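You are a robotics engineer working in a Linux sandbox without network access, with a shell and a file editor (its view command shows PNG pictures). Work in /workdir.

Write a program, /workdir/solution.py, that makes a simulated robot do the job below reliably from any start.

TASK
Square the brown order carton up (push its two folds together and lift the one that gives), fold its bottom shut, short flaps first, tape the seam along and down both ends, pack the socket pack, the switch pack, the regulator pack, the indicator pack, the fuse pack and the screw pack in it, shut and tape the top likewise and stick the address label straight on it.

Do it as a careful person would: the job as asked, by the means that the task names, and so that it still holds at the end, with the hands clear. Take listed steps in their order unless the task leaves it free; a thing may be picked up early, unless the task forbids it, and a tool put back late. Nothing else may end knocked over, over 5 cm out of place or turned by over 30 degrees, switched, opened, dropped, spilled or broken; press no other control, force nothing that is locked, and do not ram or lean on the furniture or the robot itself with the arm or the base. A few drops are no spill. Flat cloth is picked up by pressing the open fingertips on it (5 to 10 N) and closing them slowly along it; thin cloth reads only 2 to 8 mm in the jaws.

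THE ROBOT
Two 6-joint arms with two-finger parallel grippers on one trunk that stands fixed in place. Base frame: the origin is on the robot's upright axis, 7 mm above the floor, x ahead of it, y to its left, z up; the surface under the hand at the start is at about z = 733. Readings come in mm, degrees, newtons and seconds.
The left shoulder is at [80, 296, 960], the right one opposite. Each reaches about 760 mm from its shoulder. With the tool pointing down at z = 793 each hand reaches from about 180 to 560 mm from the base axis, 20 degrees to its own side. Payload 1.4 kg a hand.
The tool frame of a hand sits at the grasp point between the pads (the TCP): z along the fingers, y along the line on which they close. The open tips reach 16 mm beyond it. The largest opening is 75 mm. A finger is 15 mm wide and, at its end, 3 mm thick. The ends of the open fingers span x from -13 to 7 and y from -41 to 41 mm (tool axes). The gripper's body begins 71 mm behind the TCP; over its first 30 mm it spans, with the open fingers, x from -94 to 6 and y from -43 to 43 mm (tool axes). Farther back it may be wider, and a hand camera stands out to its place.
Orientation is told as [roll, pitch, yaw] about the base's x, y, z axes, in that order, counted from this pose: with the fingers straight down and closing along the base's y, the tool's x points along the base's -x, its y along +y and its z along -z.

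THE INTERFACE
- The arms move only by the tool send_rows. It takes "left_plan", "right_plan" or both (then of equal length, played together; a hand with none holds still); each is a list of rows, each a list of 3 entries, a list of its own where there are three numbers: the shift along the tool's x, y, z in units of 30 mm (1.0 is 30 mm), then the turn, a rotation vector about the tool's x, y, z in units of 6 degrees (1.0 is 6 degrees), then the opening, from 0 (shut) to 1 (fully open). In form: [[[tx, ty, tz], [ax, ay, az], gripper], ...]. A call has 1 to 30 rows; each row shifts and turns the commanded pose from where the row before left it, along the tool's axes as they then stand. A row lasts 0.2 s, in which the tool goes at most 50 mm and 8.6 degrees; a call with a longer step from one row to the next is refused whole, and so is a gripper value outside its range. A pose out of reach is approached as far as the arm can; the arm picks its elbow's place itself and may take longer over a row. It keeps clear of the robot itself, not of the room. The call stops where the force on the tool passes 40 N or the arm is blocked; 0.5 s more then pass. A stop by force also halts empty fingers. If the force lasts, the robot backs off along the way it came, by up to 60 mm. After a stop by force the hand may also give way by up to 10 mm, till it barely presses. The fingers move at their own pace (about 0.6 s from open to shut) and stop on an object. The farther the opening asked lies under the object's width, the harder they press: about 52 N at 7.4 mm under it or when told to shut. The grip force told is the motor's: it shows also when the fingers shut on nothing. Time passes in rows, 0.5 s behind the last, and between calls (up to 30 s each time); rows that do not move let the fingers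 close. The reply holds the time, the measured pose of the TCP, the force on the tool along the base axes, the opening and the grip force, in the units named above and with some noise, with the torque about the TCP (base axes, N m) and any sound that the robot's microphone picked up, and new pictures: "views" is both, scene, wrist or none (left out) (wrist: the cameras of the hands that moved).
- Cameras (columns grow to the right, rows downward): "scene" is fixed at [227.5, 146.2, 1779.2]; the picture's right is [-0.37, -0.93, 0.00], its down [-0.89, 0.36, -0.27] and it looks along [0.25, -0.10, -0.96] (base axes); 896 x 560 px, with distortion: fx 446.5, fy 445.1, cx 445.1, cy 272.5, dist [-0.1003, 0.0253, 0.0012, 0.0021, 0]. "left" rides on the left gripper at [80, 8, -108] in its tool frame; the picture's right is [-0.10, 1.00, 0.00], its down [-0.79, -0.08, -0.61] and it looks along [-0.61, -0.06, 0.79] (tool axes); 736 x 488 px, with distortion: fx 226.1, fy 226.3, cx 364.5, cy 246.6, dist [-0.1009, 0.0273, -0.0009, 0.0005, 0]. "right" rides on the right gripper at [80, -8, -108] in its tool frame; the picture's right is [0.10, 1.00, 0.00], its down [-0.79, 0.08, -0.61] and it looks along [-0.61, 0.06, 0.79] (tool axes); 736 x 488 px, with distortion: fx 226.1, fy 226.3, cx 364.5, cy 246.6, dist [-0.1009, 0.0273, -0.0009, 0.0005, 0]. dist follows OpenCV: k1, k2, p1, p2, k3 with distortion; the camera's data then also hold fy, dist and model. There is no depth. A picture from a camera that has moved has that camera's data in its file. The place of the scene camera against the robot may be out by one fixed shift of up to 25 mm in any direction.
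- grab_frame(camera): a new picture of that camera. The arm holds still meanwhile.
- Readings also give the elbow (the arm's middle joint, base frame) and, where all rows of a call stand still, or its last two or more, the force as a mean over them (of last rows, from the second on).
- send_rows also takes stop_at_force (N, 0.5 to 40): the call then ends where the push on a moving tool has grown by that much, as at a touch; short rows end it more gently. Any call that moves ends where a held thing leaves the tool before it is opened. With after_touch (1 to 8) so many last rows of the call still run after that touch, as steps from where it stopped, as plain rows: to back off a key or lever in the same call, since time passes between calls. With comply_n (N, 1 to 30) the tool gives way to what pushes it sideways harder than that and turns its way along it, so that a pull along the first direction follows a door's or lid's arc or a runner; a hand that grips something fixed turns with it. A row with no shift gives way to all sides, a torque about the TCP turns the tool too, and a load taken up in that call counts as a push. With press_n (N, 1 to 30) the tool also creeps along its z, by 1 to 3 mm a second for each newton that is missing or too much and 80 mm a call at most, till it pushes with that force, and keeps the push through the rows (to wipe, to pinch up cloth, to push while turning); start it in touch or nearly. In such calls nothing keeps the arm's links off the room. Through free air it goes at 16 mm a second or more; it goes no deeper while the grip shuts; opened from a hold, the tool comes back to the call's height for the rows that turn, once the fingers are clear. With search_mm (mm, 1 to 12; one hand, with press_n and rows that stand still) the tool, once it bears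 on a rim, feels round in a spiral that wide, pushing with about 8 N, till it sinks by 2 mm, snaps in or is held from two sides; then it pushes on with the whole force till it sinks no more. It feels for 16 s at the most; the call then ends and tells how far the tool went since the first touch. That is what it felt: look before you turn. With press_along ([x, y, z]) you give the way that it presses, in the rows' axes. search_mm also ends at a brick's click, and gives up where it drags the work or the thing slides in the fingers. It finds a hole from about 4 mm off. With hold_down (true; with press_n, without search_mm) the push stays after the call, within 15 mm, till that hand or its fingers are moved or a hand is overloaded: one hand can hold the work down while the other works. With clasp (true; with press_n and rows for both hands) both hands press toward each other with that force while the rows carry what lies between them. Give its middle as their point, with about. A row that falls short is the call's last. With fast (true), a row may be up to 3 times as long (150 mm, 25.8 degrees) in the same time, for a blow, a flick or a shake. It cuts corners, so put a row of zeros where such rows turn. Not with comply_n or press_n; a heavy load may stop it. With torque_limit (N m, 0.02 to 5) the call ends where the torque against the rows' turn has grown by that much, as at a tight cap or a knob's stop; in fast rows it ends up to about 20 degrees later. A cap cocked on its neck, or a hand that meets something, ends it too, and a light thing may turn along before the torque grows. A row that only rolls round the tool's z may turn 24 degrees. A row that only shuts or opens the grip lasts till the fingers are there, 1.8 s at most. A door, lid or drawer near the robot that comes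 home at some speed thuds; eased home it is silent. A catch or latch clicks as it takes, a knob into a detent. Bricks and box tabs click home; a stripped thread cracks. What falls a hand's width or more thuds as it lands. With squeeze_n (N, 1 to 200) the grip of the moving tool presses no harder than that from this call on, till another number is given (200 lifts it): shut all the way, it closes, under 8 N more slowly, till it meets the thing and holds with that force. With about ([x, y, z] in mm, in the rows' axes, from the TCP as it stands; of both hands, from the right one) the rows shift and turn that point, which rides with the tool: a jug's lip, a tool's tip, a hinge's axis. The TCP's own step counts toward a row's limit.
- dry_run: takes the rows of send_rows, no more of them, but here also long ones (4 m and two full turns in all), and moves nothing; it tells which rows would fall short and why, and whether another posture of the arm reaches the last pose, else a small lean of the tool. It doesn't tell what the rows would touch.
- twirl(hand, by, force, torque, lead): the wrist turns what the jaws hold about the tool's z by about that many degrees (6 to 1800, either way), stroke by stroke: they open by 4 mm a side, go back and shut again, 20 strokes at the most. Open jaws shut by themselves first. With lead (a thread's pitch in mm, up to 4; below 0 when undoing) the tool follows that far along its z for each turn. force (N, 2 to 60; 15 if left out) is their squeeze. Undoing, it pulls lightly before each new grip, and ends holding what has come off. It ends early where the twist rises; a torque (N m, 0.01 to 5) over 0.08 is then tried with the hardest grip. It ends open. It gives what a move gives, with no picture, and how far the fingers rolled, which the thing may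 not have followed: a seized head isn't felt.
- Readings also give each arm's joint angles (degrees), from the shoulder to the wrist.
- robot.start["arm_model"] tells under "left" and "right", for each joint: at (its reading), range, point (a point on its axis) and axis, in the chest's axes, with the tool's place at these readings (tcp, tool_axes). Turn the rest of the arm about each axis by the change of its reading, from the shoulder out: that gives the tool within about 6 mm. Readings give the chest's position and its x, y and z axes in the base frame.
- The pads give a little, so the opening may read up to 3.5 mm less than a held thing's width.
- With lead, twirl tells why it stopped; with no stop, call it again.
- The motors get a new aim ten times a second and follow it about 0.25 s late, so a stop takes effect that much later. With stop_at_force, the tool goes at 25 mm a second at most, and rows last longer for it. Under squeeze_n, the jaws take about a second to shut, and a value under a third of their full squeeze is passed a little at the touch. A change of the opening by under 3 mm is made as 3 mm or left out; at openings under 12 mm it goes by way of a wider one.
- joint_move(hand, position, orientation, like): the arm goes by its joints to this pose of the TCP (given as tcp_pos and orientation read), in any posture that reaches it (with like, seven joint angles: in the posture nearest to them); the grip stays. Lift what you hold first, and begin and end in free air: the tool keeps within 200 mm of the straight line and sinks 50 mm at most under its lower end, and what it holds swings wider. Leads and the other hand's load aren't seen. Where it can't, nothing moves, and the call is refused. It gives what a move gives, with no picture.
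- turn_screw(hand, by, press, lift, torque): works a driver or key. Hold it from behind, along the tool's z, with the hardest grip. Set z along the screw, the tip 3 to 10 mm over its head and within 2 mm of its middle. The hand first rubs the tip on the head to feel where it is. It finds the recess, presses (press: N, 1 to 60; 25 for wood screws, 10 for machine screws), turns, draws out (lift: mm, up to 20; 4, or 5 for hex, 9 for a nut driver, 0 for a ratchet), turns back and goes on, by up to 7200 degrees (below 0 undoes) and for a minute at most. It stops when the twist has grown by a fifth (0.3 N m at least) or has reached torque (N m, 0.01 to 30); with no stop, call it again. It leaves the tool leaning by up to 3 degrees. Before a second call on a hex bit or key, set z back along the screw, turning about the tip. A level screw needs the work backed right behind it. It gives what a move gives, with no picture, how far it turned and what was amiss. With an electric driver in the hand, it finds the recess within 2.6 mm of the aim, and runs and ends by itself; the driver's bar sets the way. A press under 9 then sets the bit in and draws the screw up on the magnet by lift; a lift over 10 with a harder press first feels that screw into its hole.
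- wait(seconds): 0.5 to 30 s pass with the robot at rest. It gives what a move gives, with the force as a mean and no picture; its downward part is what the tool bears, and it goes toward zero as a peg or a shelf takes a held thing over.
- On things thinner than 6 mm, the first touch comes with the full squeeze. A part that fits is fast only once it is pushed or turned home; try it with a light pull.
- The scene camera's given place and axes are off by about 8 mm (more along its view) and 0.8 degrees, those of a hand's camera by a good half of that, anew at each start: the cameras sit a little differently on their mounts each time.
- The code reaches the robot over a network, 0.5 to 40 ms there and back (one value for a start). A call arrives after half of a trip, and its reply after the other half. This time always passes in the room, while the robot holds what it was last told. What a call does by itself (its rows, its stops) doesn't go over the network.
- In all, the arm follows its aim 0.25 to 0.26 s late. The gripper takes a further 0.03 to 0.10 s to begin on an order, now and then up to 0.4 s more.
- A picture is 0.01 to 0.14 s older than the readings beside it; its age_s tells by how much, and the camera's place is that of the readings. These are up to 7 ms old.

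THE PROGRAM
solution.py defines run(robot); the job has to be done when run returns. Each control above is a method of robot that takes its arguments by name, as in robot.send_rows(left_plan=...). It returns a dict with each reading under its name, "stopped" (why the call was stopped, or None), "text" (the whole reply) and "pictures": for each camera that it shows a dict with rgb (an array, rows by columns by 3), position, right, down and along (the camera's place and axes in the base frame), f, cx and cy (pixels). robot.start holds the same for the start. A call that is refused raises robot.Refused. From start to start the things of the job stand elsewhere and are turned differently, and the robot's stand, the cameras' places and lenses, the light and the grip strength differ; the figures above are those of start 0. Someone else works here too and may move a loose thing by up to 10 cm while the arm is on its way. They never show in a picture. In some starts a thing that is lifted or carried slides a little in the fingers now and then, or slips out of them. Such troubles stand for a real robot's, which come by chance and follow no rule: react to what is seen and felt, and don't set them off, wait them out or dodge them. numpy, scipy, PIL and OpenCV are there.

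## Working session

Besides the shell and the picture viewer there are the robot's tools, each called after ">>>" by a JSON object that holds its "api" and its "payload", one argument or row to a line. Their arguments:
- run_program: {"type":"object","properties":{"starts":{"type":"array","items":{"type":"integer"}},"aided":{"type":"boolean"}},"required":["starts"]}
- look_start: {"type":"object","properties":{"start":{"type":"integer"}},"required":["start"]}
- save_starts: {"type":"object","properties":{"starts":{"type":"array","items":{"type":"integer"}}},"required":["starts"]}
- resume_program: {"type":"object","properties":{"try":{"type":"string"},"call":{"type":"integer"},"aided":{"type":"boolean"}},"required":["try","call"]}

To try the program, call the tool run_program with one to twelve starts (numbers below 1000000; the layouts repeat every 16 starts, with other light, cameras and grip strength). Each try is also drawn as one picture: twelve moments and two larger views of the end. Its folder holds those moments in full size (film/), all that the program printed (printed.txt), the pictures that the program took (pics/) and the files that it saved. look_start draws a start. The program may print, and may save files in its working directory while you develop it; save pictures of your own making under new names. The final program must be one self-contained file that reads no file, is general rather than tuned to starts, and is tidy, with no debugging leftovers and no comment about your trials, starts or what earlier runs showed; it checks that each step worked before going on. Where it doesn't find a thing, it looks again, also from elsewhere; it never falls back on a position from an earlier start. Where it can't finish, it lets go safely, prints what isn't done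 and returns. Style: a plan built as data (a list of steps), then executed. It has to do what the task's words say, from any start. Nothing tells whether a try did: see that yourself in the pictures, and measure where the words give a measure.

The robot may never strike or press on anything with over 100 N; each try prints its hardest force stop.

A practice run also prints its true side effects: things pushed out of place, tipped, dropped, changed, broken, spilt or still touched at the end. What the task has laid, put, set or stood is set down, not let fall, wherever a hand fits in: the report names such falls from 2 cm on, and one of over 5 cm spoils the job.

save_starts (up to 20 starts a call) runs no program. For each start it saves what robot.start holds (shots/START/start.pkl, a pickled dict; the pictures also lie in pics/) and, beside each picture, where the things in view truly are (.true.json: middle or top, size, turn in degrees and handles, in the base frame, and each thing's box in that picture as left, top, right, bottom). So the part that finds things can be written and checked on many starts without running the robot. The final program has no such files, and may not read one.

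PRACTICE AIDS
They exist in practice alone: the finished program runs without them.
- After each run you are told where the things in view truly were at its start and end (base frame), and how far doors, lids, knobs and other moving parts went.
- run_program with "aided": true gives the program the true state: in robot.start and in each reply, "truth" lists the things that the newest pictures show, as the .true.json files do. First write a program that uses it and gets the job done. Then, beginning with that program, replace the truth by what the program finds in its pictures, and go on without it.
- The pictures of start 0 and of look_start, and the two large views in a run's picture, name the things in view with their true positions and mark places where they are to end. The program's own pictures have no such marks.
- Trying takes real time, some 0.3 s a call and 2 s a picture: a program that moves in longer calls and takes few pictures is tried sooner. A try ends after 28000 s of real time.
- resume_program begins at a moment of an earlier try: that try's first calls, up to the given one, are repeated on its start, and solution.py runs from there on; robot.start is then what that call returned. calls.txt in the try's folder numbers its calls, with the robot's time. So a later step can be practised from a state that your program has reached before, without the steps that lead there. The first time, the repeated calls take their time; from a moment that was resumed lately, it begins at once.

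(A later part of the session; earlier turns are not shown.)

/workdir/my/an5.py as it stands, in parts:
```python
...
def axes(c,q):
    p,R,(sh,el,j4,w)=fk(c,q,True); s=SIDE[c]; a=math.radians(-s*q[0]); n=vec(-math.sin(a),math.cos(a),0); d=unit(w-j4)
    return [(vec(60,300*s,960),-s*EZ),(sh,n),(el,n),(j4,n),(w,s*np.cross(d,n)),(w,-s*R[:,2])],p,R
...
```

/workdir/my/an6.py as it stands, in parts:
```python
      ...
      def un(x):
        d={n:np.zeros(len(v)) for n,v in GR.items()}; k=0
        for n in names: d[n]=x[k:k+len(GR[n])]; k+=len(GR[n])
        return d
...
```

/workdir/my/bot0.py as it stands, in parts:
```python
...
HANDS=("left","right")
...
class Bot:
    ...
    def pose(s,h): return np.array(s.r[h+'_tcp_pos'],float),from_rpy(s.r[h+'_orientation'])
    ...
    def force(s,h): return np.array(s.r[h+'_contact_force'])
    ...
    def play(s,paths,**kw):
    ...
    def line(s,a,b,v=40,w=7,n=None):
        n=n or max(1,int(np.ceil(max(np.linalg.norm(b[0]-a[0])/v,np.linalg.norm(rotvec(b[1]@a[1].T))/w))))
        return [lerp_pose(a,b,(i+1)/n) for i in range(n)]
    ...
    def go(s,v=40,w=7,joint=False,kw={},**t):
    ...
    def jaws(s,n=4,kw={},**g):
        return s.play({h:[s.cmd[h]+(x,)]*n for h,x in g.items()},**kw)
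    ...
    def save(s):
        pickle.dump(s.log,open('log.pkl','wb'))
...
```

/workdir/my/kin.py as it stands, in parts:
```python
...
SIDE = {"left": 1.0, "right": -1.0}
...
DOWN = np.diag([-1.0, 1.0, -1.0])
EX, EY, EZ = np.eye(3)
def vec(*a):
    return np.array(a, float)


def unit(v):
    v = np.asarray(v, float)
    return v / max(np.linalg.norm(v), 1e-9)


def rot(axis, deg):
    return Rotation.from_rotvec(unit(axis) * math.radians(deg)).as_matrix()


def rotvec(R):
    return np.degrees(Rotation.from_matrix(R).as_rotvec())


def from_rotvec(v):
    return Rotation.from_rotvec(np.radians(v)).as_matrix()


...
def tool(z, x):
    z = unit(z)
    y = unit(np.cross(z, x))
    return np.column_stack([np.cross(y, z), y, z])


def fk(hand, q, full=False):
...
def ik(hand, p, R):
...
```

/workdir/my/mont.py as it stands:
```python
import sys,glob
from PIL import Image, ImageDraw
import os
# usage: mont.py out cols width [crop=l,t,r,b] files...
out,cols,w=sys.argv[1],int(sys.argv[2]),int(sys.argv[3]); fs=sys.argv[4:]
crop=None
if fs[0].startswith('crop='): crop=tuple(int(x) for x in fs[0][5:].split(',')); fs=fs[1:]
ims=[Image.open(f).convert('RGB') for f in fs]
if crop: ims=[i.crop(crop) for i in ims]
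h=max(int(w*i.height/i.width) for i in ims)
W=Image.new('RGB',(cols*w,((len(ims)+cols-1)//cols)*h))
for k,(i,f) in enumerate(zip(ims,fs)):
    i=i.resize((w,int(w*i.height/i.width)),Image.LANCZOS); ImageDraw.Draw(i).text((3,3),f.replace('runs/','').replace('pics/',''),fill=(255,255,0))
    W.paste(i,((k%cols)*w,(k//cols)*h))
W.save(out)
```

```bash
cd /workdir/my; cat > an7.py <<'E'
from an5 import *
np.set_printoptions(precision=2)
for st in (10,2,5):
  L=pickle.load(open(f'../runs/004_start{st}/log.pkl','rb'))
  for c in('left','right'):
    D=[];Tq=[]
    for e in L:
        if 'taken' in e['r'] and c in e['r']['pictures']:
            r=e['last']; q=np.delete(r[c+'_joint angles'],2); A,p,R=axes(c,q)
            F=np.array(r[c+'_contact_force']); T=np.array(r[c+'_ft_torque'])
            Tq.append([(np.cross((p-o)/1000,F)+T)@a for o,a in A]); D.append(ik(c,*e['cmd'][c])[0]-q)
    D=np.array(D);Tq=np.array(Tq)
    k=np.array([np.polyfit(np.radians(D[:,j]),Tq[:,j],1) for j in range(6)])
    print(st,c,'kp',k[:,0],'bias',k[:,1],'res',(Tq-np.radians(D)*k[:,0]-k[:,1]).std(0),'dq mean',D.mean(0),'sd',D.std(0), 'tau sd',Tq.std(0))
for d,t in zip(D,Tq): print(d,t)
E
python3 an7.py
```

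```text
10 left kp [  2.56  15.56 -38.04  26.92  -1.16  -3.9 ] bias [0.07 0.04 0.   0.02 0.01 0.  ] res [0.29 0.28 0.57 0.48 0.1  0.09] dq mean [ 0.1   0.09 -0.16  0.21  0.02  0.27] sd [0.35 0.75 0.9  0.63 0.62 0.52] tau sd [0.29 0.35 0.83 0.56 0.1  0.09]
10 right kp [-19.11  -1.73 -43.35  23.26   0.6   -2.1 ] bias [ 0.05  0.03  0.2   0.15 -0.02 -0.02] res [0.32 0.29 0.52 0.41 0.1  0.07] dq mean [ 0.01 -0.15  0.2  -0.28 -0.02  0.1 ] sd [0.33 0.63 0.53 0.52 0.52 0.44] tau sd [0.34 0.29 0.66 0.46 0.1  0.07]
2 left kp [-19.14  13.89 -58.73  29.96   3.01  -0.82] bias [ 0.02  0.03 -0.11 -0.01  0.01  0.02] res [0.26 0.31 0.51 0.39 0.11 0.09] dq mean [ 0.09  0.05 -0.12  0.04 -0.12  0.05] sd [0.31 0.58 0.63 0.6  0.49 0.39] tau sd [0.28 0.34 0.82 0.5  0.11 0.09]
2 right kp [-27.02   7.15 -41.23  29.51  -0.8   -3.46] bias [ 0.01  0.07  0.22  0.23  0.02 -0.  ] res [0.34 0.3  0.52 0.37 0.14 0.08] dq mean [ 0.03 -0.05  0.21 -0.36 -0.12 -0.09] sd [0.29 0.66 0.62 0.47 0.47 0.51] tau sd [0.37 0.31 0.69 0.44 0.14 0.08]
5 left kp [  7.91   8.05 -55.37  22.37   0.81  -3.75] bias [ 0.01  0.01 -0.12 -0.01 -0.01  0.  ] res [0.22 0.24 0.38 0.36 0.12 0.07] dq mean [ 0.11 -0.   -0.15  0.11 -0.05  0.13] sd [0.26 0.55 0.57 0.51 0.58 0.33] tau sd [0.23 0.25 0.67 0.41 0.12 0.07]
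5 right kp [-20.17   1.64 -50.97  26.52  -0.92  -3.87] bias [ 0.09  0.07  0.3   0.25 -0.02  0.02] res [0.42 0.44 0.56 0.44 0.12 0.09] dq mean [ 0.05 -0.03  0.21 -0.35 -0.21  0.01] sd [0.27 0.61 0.6  0.49 0.52 0.53] tau sd [0.43 0.44 0.77 0.5  0.12 0.09]
[ 0.42 -0.23  0.83 -1.14 -0.6   0.87] [0.05 0.04 0.01 0.02 0.01 0.05]
[ 0.31  0.66 -0.62  0.51  0.41 -0.57] [ 0.56  1.24  1.75  1.29 -0.11  0.26]
[ 0.24  0.62  0.19 -0.31  0.36  0.77] [-0.25 -0.45 -0.6  -0.5   0.03 -0.03]
[ 0.11 -0.93  0.8  -0.6   0.19  0.61] [-0.35  0.49  0.29  0.02  0.16 -0.04]
[ 0.21 -0.7   0.79 -1.02 -0.39 -0.37] [-0.33 -0.19 -0.82 -0.39  0.18  0.18]
[-0.23  0.54 -0.66  0.57 -0.42 -0.43] [ 0.6   0.57  1.34  0.84 -0.06 -0.03]
[-0.34 -0.57  0.75 -0.48 -0.66 -0.52] [-0.28 -0.06 -0.62 -0.44  0.07 -0.01]
[-0.25  0.24 -0.28 -0.39 -0.47  0.49] [ 1.11  0.38  1.19  0.8  -0.23  0.09]
[-0.27  0.72 -0.46  0.01 -0.74 -0.04] [-0.11  0.11 -0.1  -0.08  0.06  0.05]
[ 0.1  -0.57  0.43 -0.01  0.53 -0.62] [-0.16 -0.06 -0.39 -0.24  0.04 -0.  ]
[-0.25  0.22  0.12 -0.48 -0.86  0.59] [ 0.65  0.06  0.62  0.34 -0.01 -0.14]
[ 0.1  -0.09 -1.01 -0.29 -0.03 -0.87] [ 0.17  0.45  0.42  0.12  0.1  -0.  ]
[-0.23  0.46  0.97 -1.06  0.28 -0.36] [-0.33 -0.19 -0.56 -0.25 -0.02  0.16]
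[ 0.46 -0.8   1.02 -0.32 -0.6  -0.06] [-0.6  -0.1  -0.57 -0.35  0.19 -0.05]
[ 0.41  0.76  0.55 -1.25 -0.19  0.71] [-0.1  -0.84 -0.43 -0.13 -0.21  0.07]
[ 0.21 -0.73 -0.18  0.06  0.46 -0.31] [-0.11  0.81  1.05  0.44 -0.11  0.1 ]
[ 0.06  0.63 -0.12  0.04 -0.63  0.5 ] [ 0.69 -0.05  0.78  0.69 -0.19 -0.16]
[-0.48 -0.87  0.87 -0.05 -1.1  -0.08] [-0.42 -0.52 -0.95 -0.45 -0.    0.09]
[ 0.27  0.51 -0.3   0.07  0.44 -0.33] [ 0.35  0.51  1.24  0.82 -0.09 -0.03]
[-0.31 -0.85  0.93 -0.49 -0.54  0.37] [ 0.4   0.07  0.31  0.21 -0.11 -0.05]
[ 0.33 -0.35  0.53 -0.55  0.66 -0.43] [ 0.09 -0.07 -0.73 -0.56 -0.08  0.02]
[-0.1   0.47 -0.25 -0.85 -0.58  0.64] [ 0.45 -0.13  0.33  0.18 -0.14 -0.08]
[ 0.16 -0.57  0.62  0.31  0.28 -0.56] [-0.29 -0.33 -0.69 -0.36  0.07  0.02]
[ 0.17  0.71 -0.42 -0.69 -0.82  0.33] [-0.13 -0.08 -0.09 -0.02  0.1   0.  ]
```

```bash
cd /workdir/my; cat >> kin.py <<'E'


def gravity(hand, q):
    p, R, (sh, el, j4, w) = fk(hand, q, True)
    s = SIDE[hand]
    a = math.radians(-s * q[0])
    n = vec(-math.sin(a), math.cos(a), 0)
    axes = [(sh, EZ), (sh, n), (el, n), (j4, n), (w, s * np.cross(unit(w - j4), n)), (w, -s * R[:, 2])]
    masses = [(1, 1.47, (sh + el) / 2), (2, .98, (el + j4) / 2), (3, .47, (j4 + w) / 2), (4, .4, w + R[:, 2] * 25), (5, .7, w + R[:, 2] * 75)]
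    return np.array([sum(np.cross(x - o, -EZ * m * 9.81e-3) @ a for k, m, x in masses if k >= j) for j, (o, a) in enumerate(axes)])
E
python3 - <<'E'
s=open('an6.py').read()
s=s.replace("for st in (10,2,5):","CAL={}\nfor st in (10,2,5):")+"      CAL[st,c]={k:v.round(3).tolist() for k,v in un(x).items() if k in names}\nopen('cal0.py','w').write('CAL='+repr(CAL)+'\\n')\n"
open('an6b.py','w').write(s)
E
python3 an6b.py base,sag,dir | cut -c1-20
cat > bot1.py <<'E'
import builtins
_out=open('out.txt','w')
def print(*a): builtins.print(*a,file=_out,flush=True)
class TBot(Bot):
    def setcal(s,st): s.cal={h:{k:np.array(v) for k,v in CAL[st,h].items()} for h in HANDS}
    def dq(s,h,q): c=s.cal[h]; return c['off']+c['sag']*gravity(h,q)
    def tw(s,h,pose,qc=None):
        q=ik(h,*pose[:2])[0]; c=s.cal[h]; d=s.dq(h,q)
        if qc is not None: d=d+c['dir']*np.tanh((qc-q)/.3)-vec(0,0,0,.1,.1,.1)*(qc-q)*(abs(qc-q)>1)
        p,R=fk(h,q+d); O=vec(60,300*SIDE[h],900); B=from_rotvec(c['base'][3:])
        return O+c['base'][:3]+B@(p-O),B@R
    def fw(s,h,pose):
        c=s.cal[h]; O=vec(60,300*SIDE[h],900); B=from_rotvec(c['base'][3:])
        q,m=ik(h,O+B.T@(np.array(pose[0],float)-O-c['base'][:3]),B.T@pose[1])
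        if m<0: print('  !true reach',h,pose[0],q,m)
        q=q-s.dq(h,q-c['off'])
        return fk(h,q)+tuple(pose[2:])
    def at(s,h): return s.tw(h,s.pose(h),ik(h,*s.cmd[h])[0])
    def aim(s,h): return s.tw(h,s.cmd[h])
    def to(s,v=40,w=7,joint=False,kw={},**t):
        if joint: return s.go(v,w,True,kw,**{h:s.fw(h,x) for h,x in t.items()})
        return s.via(v,w,kw,**{h:[x] for h,x in t.items()})
    def via(s,v=40,w=7,kw={},**t):
        P={h:[] for h in t}; last={h:s.aim(h) for h in t}; g={h:s.grip[h] for h in t}
        for i in range(max(len(x) for x in t.values())):
            nx={h:x[min(i,len(x)-1)] for h,x in t.items()}
            nx={h:(np.array(x[0],float),)+tuple(x[1:]) for h,x in nx.items()}
            n=max(len(s.line(last[h],nx[h],v,w)) for h in t)
            for h in t:
                if len(nx[h])>2: g[h]=nx[h][2]
                P[h]+=[s.fw(h,x)+(g[h],) for x in s.line(last[h],nx[h],n=n)]; last[h]=nx[h]
        return s.play(P,**kw)
    def show(s,tag,hs=HANDS):
        for h in ([hs] if isinstance(hs,str) else hs):
            p,R=s.at(h); c=s.aim(h); q=s.q(h)
            print(s.n,tag,h[0],p,'err',p-c[0],rotvec(R@c[1].T),'F',s.force(h),'dq',ik(h,*s.cmd[h])[0]-q,'g',s.r[h+'_grip_width'],s.r[h+'_finger_force'])
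    def pic(s,c,tag=''):
        p=Bot.pic(s,c,tag); s.log[-1]['true']={h:s.at(h) for h in HANDS}
        if c!='scene':
            t0,R0=s.pose(c); t1,R1=s.at(c); m=s.cal[c]['mount']; R=R1@from_rotvec(m[3:])@R0.T
            p['position']=t1+R1@(R0.T@(p['position']-t0)+m[:3])
            for k in('right','down','along'): p[k]=R@p[k]
        return p
    def truth(s,*keys):
        for t in s.r.get('truth',[]):
            if any(k in t['name'] for k in keys): print('   T',t['name'].replace('brown order carton','c'),*[f'{k} {t[k]}' for k in('centre','yaw','tilt','foot_top_z','now','handles') if k in t and (k!='handles' or 'gun' in t['name'])])
    def angles(s):
        print('   A',{''.join(w[0] for w in t['name'].split()[3:]):round(t['now']) for t in sorted(s.r.get('truth',[]),key=lambda t:t['name'][::-1]) if 'now' in t},[(t['centre'],t['yaw'],t['tilt']) for t in s.r.get('truth',[]) if t['name']=='brown order carton'])
STATE=None
def run(robot):
    b=TBot(robot)
    if STATE:
        import base64
        st=pickle.loads(base64.b64decode(STATE)); b.cmd=st['cmd']; b.grip=st['grip']; b.n+=st['n']
    try: main(b)
    finally: b.save()
E
cat > mk.py <<'E'
import sys,pickle,base64,glob
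s=''.join(open('/workdir/my/'+f).read()+'\n' for f in ['kin.py','cal0.py','bot0.py','bot1.py',sys.argv[1]])
if len(sys.argv)>2:
    L=pickle.load(open(glob.glob(f'/workdir/runs/{sys.argv[2]}*/log.pkl')[0],'rb')); e=[e for e in L if e['n']==int(sys.argv[3])][0]
    s+='STATE=%r\n'%base64.b64encode(pickle.dumps({k:e[k] for k in('cmd','grip','n')}))
open('/workdir/solution.py','w').write(s)
E
cat > e3.py <<'E'
def main(b):
    b.setcal(10)
    b.go(joint=True,left=fk('left',[0,0,90,60,90,0]),right=fk('right',[0,10,90,60,90,0]))
    b.pic('right'); b.pic('scene')
    g=b.T['red tape gun']; print(g)
    H=np.array(g['handles'][0]); R=rot(EZ,g['yaw'])@DOWN
    # views of the right gripper from the left camera
    b.to(joint=True,left=([380,60,930],tool([.6,-1,-.5],[0,0,1])))
    for gr in (1,0):
      for z,x in [([0,0,-1],[-1,0,0]),([0,0,-1],[0,-1,0]),([0,0,-1],[-.4,1,0]),([.3,1,-.1],[0,0,-1]),([1,.2,0],[0,0,-1])]:
        z=unit(z); b.to(joint=True,right=(vec(400,-170,1000)+z*70,tool(z,x),gr)); b.show('g','right'); b.pic('left','grip')
    b.to(joint=True,right=(H+[0,0,120],R,1)); b.pic('right')
    b.to(v=20,right=(H+[0,0,3],R,.8)); b.show('at','right'); b.pic('right')
    b.jaws(right=0); b.show('shut','right'); b.truth('gun')
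    b.to(v=20,right=(H+[0,0,150],R)); b.show('up','right'); b.truth('gun'); b.pic('right'); b.pic('scene')
E
python3 mk.py e3.py
```

```text
10 left 0.548 off [-
10 right 0.467 off [
2 left 0.432 off [ 0
2 right 0.427 off [ 
5 left 0.466 off [ 0
5 right 0.655 off [-
```

>>> {"api": "run_program", "payload": {
  "starts": [10],
  "aided": true
}}

```text
start 10: the program ran to its end; ended at 56 s after 32 calls; force stops 0; side effects: do gun is still touched; picture: runs/005_start10/film.png
truly, at the start (base frame, mm): brown order carton middle [489.0, 69.0, 736.0], turned -88.0 degrees; socket pack middle [602.0, 272.0, 756.0], turned 158.0 degrees; brown order carton inside top [442.0, 67.0, 813.0], turned -88.0 degrees; switch pack middle [410.0, 289.0, 756.0], turned -162.0 degrees; regulator pack middle [705.0, 265.0, 755.0], turned -99.0 degrees; indicator pack middle [496.0, 355.0, 748.0], turned 168.0 degrees; fuse pack middle [696.0, 123.0, 750.0], turned -18.0 degrees; screw pack middle [704.0, 338.0, 749.0], turned 59.0 degrees; address label middle [525.0, -463.0, 810.0], turned -125.0 degrees; brown order carton back bottom flap middle [404.0, -84.0, 745.0], turned to 0.0 degrees (shut 90.0, open 0.0); brown order carton front bottom flap middle [397.0, 65.0, 736.0], turned to 0.0 degrees (shut 90.0, open 0.0); brown order carton right bottom flap middle [409.0, -119.0, 739.0], turned to -0.0 degrees (shut 90.0, open 0.0); brown order carton left bottom flap middle [400.0, 101.0, 743.0], turned to 0.0 degrees (shut 90.0, open 0.0); brown order carton back wall middle [495.0, -81.0, 745.0], turned to 178.0 degrees (shut 90.0, open 0.0); brown order carton left wall middle [487.0, 104.0, 743.0], turned to 2.0 degrees (shut 90.0, open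 0.0); brown order carton back top flap middle [586.0, -77.0, 745.0], turned to 0.0 degrees (shut 90.0, open 0.0)
truly, at the end (base frame, mm): brown order carton middle [489.0, 69.0, 736.0], turned -88.0 degrees; socket pack middle [602.0, 272.0, 756.0], turned 158.0 degrees; brown order carton inside top [442.0, 67.0, 813.0], turned -88.0 degrees; switch pack middle [410.0, 289.0, 756.0], turned -162.0 degrees; regulator pack middle [705.0, 265.0, 755.0], turned -99.0 degrees; indicator pack middle [496.0, 355.0, 748.0], turned 168.0 degrees; fuse pack middle [696.0, 123.0, 750.0], turned -18.0 degrees; screw pack middle [704.0, 338.0, 749.0], turned 59.0 degrees; address label middle [525.0, -463.0, 810.0], turned -125.0 degrees; red tape gun middle [580.0, -282.0, 856.0], turned 2.0 degrees; brown order carton left wall middle [487.0, 104.0, 743.0], turned to 2.0 degrees (shut 90.0, open 0.0); brown order carton left bottom flap middle [400.0, 101.0, 743.0], turned to 0.0 degrees (shut 90.0, open 0.0); brown order carton front bottom flap middle [397.0, 65.0, 736.0], turned to 0.0 degrees (shut 90.0, open 0.0); label feeder middle [547.0, -478.0, 772.0], turned -125.0 degrees; brown order carton right wall middle [496.0, -116.0, 739.0], turned to 2.0 degrees (shut 90.0, open 0.0); brown order carton left top flap middle [575.0, 108.0, 743.0], turned to 0.0 degrees (shut 90.0, open 0.0)
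truly, parts that move: brown order carton back bottom flap turns from 90 (shut) to 0 (open) degrees: 0 at the start, 0 to 0 on the way, 0 at the end; brown order carton front bottom flap turns from 90 (shut) to 0 (open) degrees: 0 at the start, 0 to 0 on the way, 0 at the end; brown order carton right bottom flap turns from 90 (shut) to 0 (open) degrees: -0 at the start, -0 to -0 on the way, -0 at the end; brown order carton left bottom flap turns from 90 (shut) to 0 (open) degrees: 0 at the start, 0 to 0 on the way, 0 at the end; brown order carton back wall turns from 90 (shut) to 0 (open) degrees: 178 at the start, 178 to 178 on the way, 178 at the end; brown order carton left wall turns from 90 (shut) to 0 (open) degrees: 2 at the start, 2 to 2 on the way, 2 at the end; brown order carton back top flap turns from 90 (shut) to 0 (open) degrees: 0 at the start, 0 to 0 on the way, 0 at the end; brown order carton right wall turns from 90 (shut) to 0 (open) degrees: 2 at the start, 2 to 2 on the way, 2 at the end
```

```bash
cd /workdir; tail -9 runs/005_start10/out.txt; grep -c reach runs/005_start10/out.txt; python3 my/mont.py my/m.png 3 660 crop=120,0,620,330 $(ls runs/005_start10/pics/*left.png | tail -n +2) $(ls runs/005_start10/pics/*right.png | tail -n 2)
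```

```text
27 at r [ 498.2 -303.1  775.2] err [3.2 0.9 9.2] [-0.3 -0.8 -0.2] F [-0.2  0.1  1. ] dq [-0.1  0.9  0.5 -0.6 -0.2 -0.3] g 59.8 0.0
29 shut r [ 497.9 -304.1  773. ] err [ 2.9 -0.1  7. ] [-0.3 -0.7 -0.3] F [ 0.3 -0.2  2.2] dq [-0.   0.8  0.  -0.1 -0.3 -0.2] g 21.8 55.2
   T red tape gun centre [588.0, -282.0, 764.0] yaw 2.0 tilt 0 foot_top_z [734.0, 793.0] handles [[495.0, -301.0, 764.0]]
  !true reach right [ 495. -304.  913.] [ 0.2 61.6 29.7 89.8 90.  -1.8] -1.8483748732737268
  !reach right [ 493.2 -304.   896.3] (array([-0.2, 58.4, 37.6, 88.3, 89.5, -5.1]), np.float64(-0.30862706120794314))
  !reach right [ 493.  -304.   914.7] (array([-0.2, 60.5, 29.2, 94.5, 89.5, -5.1]), np.float64(-6.4930883387431635))
  >> 30 ['right hand out of reach, approached as far as the arm can: row 8 (row 8: joint 4 at its end (1 is at the shoulder); short by 18.0 mm and 0.0 degrees)']
30 up r [ 488.1 -305.   877.5] err [ -6.9  -1.  -35.5] [-0.4  3.  -0.3] F [ 0.  -1.1 -5. ] dq [-0.   0.2 -9.2  5.4 -0.4 -0.3] g 21.8 54.9
   T red tape gun centre [580.0, -282.0, 856.0] yaw 2.0 tilt 5 foot_top_z [814.0, 898.0] handles [[487.0, -302.0, 864.0]]
14
```

View /workdir/my/m.png

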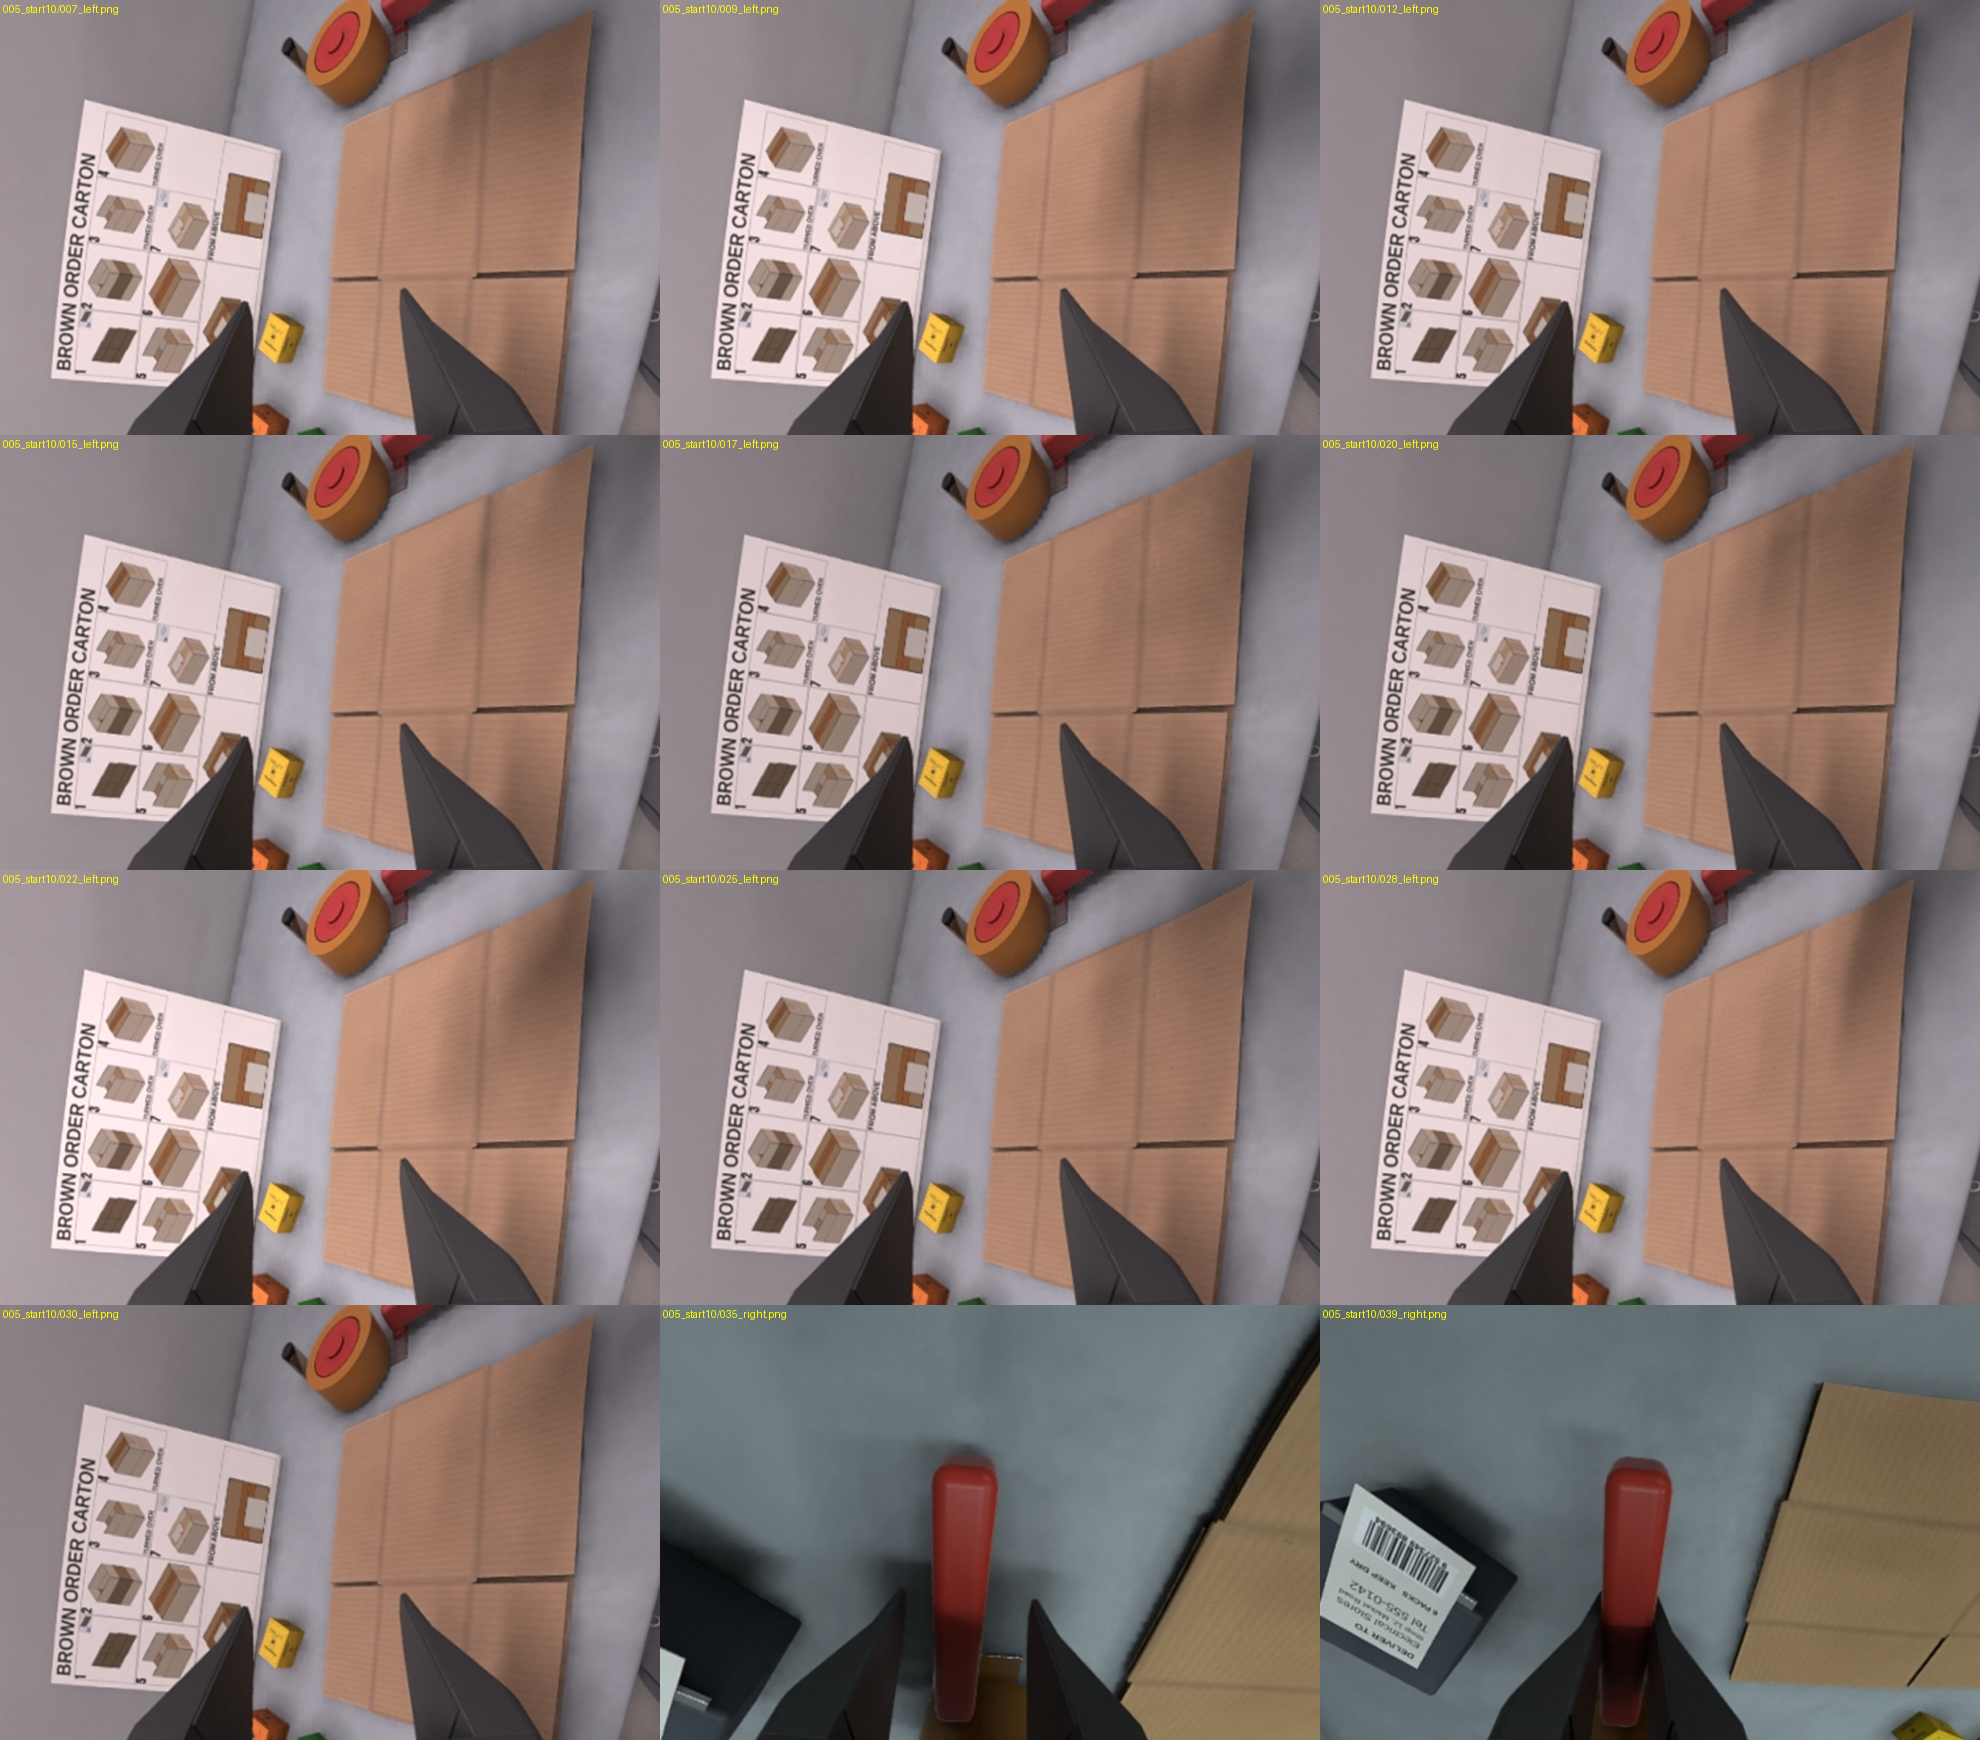

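```bash
cd /workdir/my; cat > e3.py <<'E'
def main(b):
    b.setcal(10)
    b.go(joint=True,left=fk('left',[0,0,90,60,90,0]),right=fk('right',[0,10,90,60,90,0]))
    b.pic('right')
    g=b.T['red tape gun']; print(g)
    H=np.array(g['handles'][0]); R=rot(EZ,g['yaw'])@DOWN
    b.to(joint=True,left=([400,20,940],tool([.3,-1,.3],[0,0,1]),0))
    for gr in (1,0):
      for z,x in [([0,0,-1],[-1,0,0]),([0,0,-1],[0,-1,0]),([0,0,-1],[-.4,1,0]),([.3,1,-.1],[0,0,-1]),([1,.2,0],[0,0,-1])]:
        z=unit(z); b.to(joint=True,right=(vec(390,-150,1000)+z*50,tool(z,x),gr)); b.show('g','right'); b.pic('left','grip')
    b.to(joint=True,right=(H+[0,0,90],R,1))
    b.to(v=20,right=(H+[30,0,-5],R,.8)); b.show('at','right')
    b.jaws(right=0); b.show('shut','right'); b.pic('right'); b.truth('gun')
    b.to(v=20,right=(H+[0,0,80],rot(EY,-15)@R)); b.show('up','right'); b.truth('gun')
    b.to(v=20,right=([330,-230,960],R))
    b.to(joint=True,left=([480,-60,920],tool([.3,-1,.2],[0,0,1]),0))
    for p,z,x in [([300,-190,960],[0,0,-1],[-1,0,0]),([300,-190,900],[0,0,-1],[-1,0,0]),([420,-220,920],[0,0,-1],[-1,0,0]),([440,-320,920],[0,0,-1],[-.3,-1,0]),([500,-320,980],[1,0,0],[0,-1,0]),([500,-250,1100],[1,.6,0],[0,-.3,1]),([500,-220,1150],[.5,1,0],[0,0,1]),([500,-300,1100],[1,-.3,0],[0,-1,1])]:
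        b.to(joint=True,v=25,w=6,right=(p,tool(z,x))); b.show('g','right'); b.pic('left','gun'); b.truth('gun')
E
python3 mk.py e3.py
```

```text
(no output)
```

>>> {"api": "run_program", "payload": {
  "starts": [10],
  "aided": true
}}

```text
start 10: the program ran to its end; ended at 93 s after 50 calls; force stops 0; side effects: do gun is still touched; picture: runs/006_start10/film.png
truly, at the start (base frame, mm): brown order carton middle [489.0, 69.0, 736.0], turned -88.0 degrees; socket pack middle [602.0, 272.0, 756.0], turned 158.0 degrees; brown order carton inside top [442.0, 67.0, 813.0], turned -88.0 degrees; switch pack middle [410.0, 289.0, 756.0], turned -162.0 degrees; regulator pack middle [705.0, 265.0, 755.0], turned -99.0 degrees; indicator pack middle [496.0, 355.0, 748.0], turned 168.0 degrees; fuse pack middle [696.0, 123.0, 750.0], turned -18.0 degrees; screw pack middle [704.0, 338.0, 749.0], turned 59.0 degrees; address label middle [525.0, -463.0, 810.0], turned -125.0 degrees; brown order carton back bottom flap middle [404.0, -84.0, 745.0], turned to 0.0 degrees (shut 90.0, open 0.0); brown order carton front bottom flap middle [397.0, 65.0, 736.0], turned to 0.0 degrees (shut 90.0, open 0.0); brown order carton right bottom flap middle [409.0, -119.0, 739.0], turned to -0.0 degrees (shut 90.0, open 0.0); brown order carton left bottom flap middle [400.0, 101.0, 743.0], turned to 0.0 degrees (shut 90.0, open 0.0); brown order carton back wall middle [495.0, -81.0, 745.0], turned to 178.0 degrees (shut 90.0, open 0.0); brown order carton left wall middle [487.0, 104.0, 743.0], turned to 2.0 degrees (shut 90.0, open 0.0); brown order carton back top flap middle [586.0, -77.0, 745.0], turned to 0.0 degrees (shut 90.0, open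 0.0)
truly, at the end (base frame, mm): brown order carton middle [489.0, 69.0, 736.0], turned -88.0 degrees; socket pack middle [602.0, 272.0, 756.0], turned 158.0 degrees; brown order carton inside top [442.0, 67.0, 813.0], turned -88.0 degrees; switch pack middle [410.0, 289.0, 756.0], turned -162.0 degrees; regulator pack middle [705.0, 265.0, 755.0], turned -99.0 degrees; indicator pack middle [496.0, 355.0, 748.0], turned 168.0 degrees; fuse pack middle [696.0, 123.0, 750.0], turned -18.0 degrees; screw pack middle [704.0, 338.0, 749.0], turned 59.0 degrees; address label middle [525.0, -463.0, 810.0], turned -125.0 degrees; red tape gun middle [471.0, -253.0, 960.0], turned 88.0 degrees; brown order carton back top flap middle [586.0, -77.0, 745.0], turned to 0.0 degrees (shut 90.0, open 0.0); brown order carton right top flap middle [584.0, -112.0, 739.0], turned to -0.0 degrees (shut 90.0, open 0.0); brown order carton front top flap middle [580.0, 73.0, 736.0], turned to 0.0 degrees (shut 90.0, open 0.0); brown order carton left top flap middle [575.0, 108.0, 743.0], turned to 0.0 degrees (shut 90.0, open 0.0); brown order carton back wall middle [495.0, -81.0, 745.0], turned to 178.0 degrees (shut 90.0, open 0.0); brown order carton right wall middle [496.0, -116.0, 739.0], turned to 2.0 degrees (shut 90.0, open 0.0)
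truly, parts that move: brown order carton back bottom flap turns from 90 (shut) to 0 (open) degrees: 0 at the start, 0 to 0 on the way, 0 at the end; brown order carton front bottom flap turns from 90 (shut) to 0 (open) degrees: 0 at the start, 0 to 0 on the way, 0 at the end; brown order carton right bottom flap turns from 90 (shut) to 0 (open) degrees: -0 at the start, -0 to -0 on the way, -0 at the end; brown order carton left bottom flap turns from 90 (shut) to 0 (open) degrees: 0 at the start, 0 to 0 on the way, 0 at the end; brown order carton back wall turns from 90 (shut) to 0 (open) degrees: 178 at the start, 178 to 178 on the way, 178 at the end; brown order carton left wall turns from 90 (shut) to 0 (open) degrees: 2 at the start, 2 to 2 on the way, 2 at the end; brown order carton back top flap turns from 90 (shut) to 0 (open) degrees: 0 at the start, 0 to 0 on the way, 0 at the end; brown order carton right wall turns from 90 (shut) to 0 (open) degrees: 2 at the start, 2 to 2 on the way, 2 at the end
```

```bash
cd /workdir; grep -v '!' runs/006_start10/out.txt | tail -22 | cut -c1-200; python3 my/mont.py my/m.png 4 500 crop=170,0,570,330 $(ls runs/006_start10/pics/*left.png | tail -n +2 | head -10); python3 my/mont.py my/m2.png 3 660 crop=120,0,620,330 $(ls runs/006_start10/pics/*left.png | tail -n 8)
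```

```text
   T red tape gun centre [591.0, -278.0, 764.0] yaw 2.0 tilt 0 foot_top_z [734.0, 793.0] handles [[498.0, -299.0, 764.0]]
29 up r [ 477.4 -302.4  823.9] err [-17.6   1.6 -19.1] [-0.2  5.2 -0. ] F [ 3.3  0.3 -4.2] dq [-0.2 -2.4 -0.2 -2.4 -0.2 -0.2] g 21.8 55.4
   T red tape gun centre [538.0, -281.0, 840.0] yaw 2.0 tilt 11 foot_top_z [782.0, 898.0] handles [[447.0, -302.0, 823.0]]
32 g r [ 295.3 -193.5  951.9] err [-4.7 -3.6 -8.1] [-1.3  2.9  0.4] F [ 3.   1.3 -3.3] dq [ 0.1 -1.8 -0.2 -1.  -0.3  0.5] g 21.8 54.9
   T red tape gun centre [358.0, -175.0, 952.0] yaw 0.0 tilt 3 foot_top_z [916.0, 988.0] handles [[265.0, -192.0, 956.0]]
34 g r [ 291.5 -193.7  900.1] err [-8.5 -3.7  0.1] [-1.   2.1  0.1] F [ 0.  -0.6 -2.3] dq [ 0.  -0.2 -0.1 -1.8 -0.2  0.1] g 21.8 54.9
   T red tape gun centre [356.0, -175.0, 902.0] yaw 0.0 tilt 2 foot_top_z [869.0, 934.0] handles [[262.0, -192.0, 903.0]]
36 g r [ 410.1 -221.1  912.6] err [-9.9 -1.1 -7.4] [-0.7  2.4 -0.4] F [-1.4  0.1 -3.7] dq [-0.1 -0.3 -1.5 -0.6 -0.2 -0.3] g 21.8 54.9
   T red tape gun centre [472.0, -202.0, 914.0] yaw 0.0 tilt 2 foot_top_z [880.0, 948.0] handles [[378.0, -219.0, 917.0]]
38 g r [ 435.6 -319.5  906.3] err [ -4.4   0.5 -13.7] [-1.3  2.6 -0. ] F [-0.2  0.4 -4.1] dq [-0.5 -2.1 -0.  -0.5 -0.9 -0.5] g 21.8 54.8
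   T red tape gun centre [436.0, -252.0, 910.0] yaw 73.0 tilt 2 foot_top_z [875.0, 944.0] handles [[426.0, -346.0, 912.0]]
40 g r [ 495.2 -321.   933.9] err [ -4.8  -1.  -46.1] [-1.6  9.5 -0.1] F [ 1.9 -0.7 -6.4] dq [-0.1 -1.9 -0.4 -6.6 -0.1  0.5] g 21.8 54.9
   T red tape gun centre [489.0, -256.0, 921.0] yaw 90.0 tilt 82 foot_top_z [852.0, 991.0] handles [[492.0, -349.0, 941.0]]
  >> 42 ['right hand out of reach, approached as far as the arm can: row 6 (row 6: joint 6 at its end (1 is at the shoulder); short by 9.0 mm and 8.0 degrees)']
42 g r [ 509.7 -308.1  981.2] err [   9.7  -58.1 -118.8] [ 51.5  24.8 -24.4] F [-0.4  0.1 -5.3] dq [ -6.8 -11.4  -7.2  11.1 -27.2 -50.8] g 21.8 54.8
   T red tape gun centre [491.0, -248.0, 942.0] yaw 104.0 tilt 83 foot_top_z [820.0, 1064.0] handles [[512.0, -324.0, 996.0]]
  >> 45 ['right hand out of reach, approached as far as the arm can: row 8 (row 8: joint 4 at its end (1 is at the shoulder); short by 2.0 mm and 3.0 degrees)']
46 g r [ 513.9 -238.6 1020.7] err [  13.9  -18.6 -129.3] [-52.9 -57.6 -43.3] F [ 0.3  0.4 -4.9] dq [ -4.6 -13.8 -22.8  43.5 -44.6  64.5] g 21.8 54.9
   T red tape gun centre [532.0, -289.0, 1004.0] yaw -65.0 tilt 96 foot_top_z [887.0, 1121.0] handles [[493.0, -204.0, 1022.0]]
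  >> 48 ['right hand out of reach, approached as far as the arm can: row 4 (row 4: joint 4 at its end (1 is at the shoulder); short by 4.0 mm and 6.0 degrees)']
49 g r [ 470.7 -298.7  923.7] err [ -29.2    1.3 -176.3] [88.  26.8  5.7] F [ 0.6 -0.4 -5.5] dq [ 17.3   2.5  -1.2 -30.4  47.7 -71.7] g 21.8 55.1
   T red tape gun centre [471.0, -253.0, 960.0] yaw 88.0 tilt 63 foot_top_z [823.0, 1096.0] handles [[477.0, -341.0, 925.0]]
```

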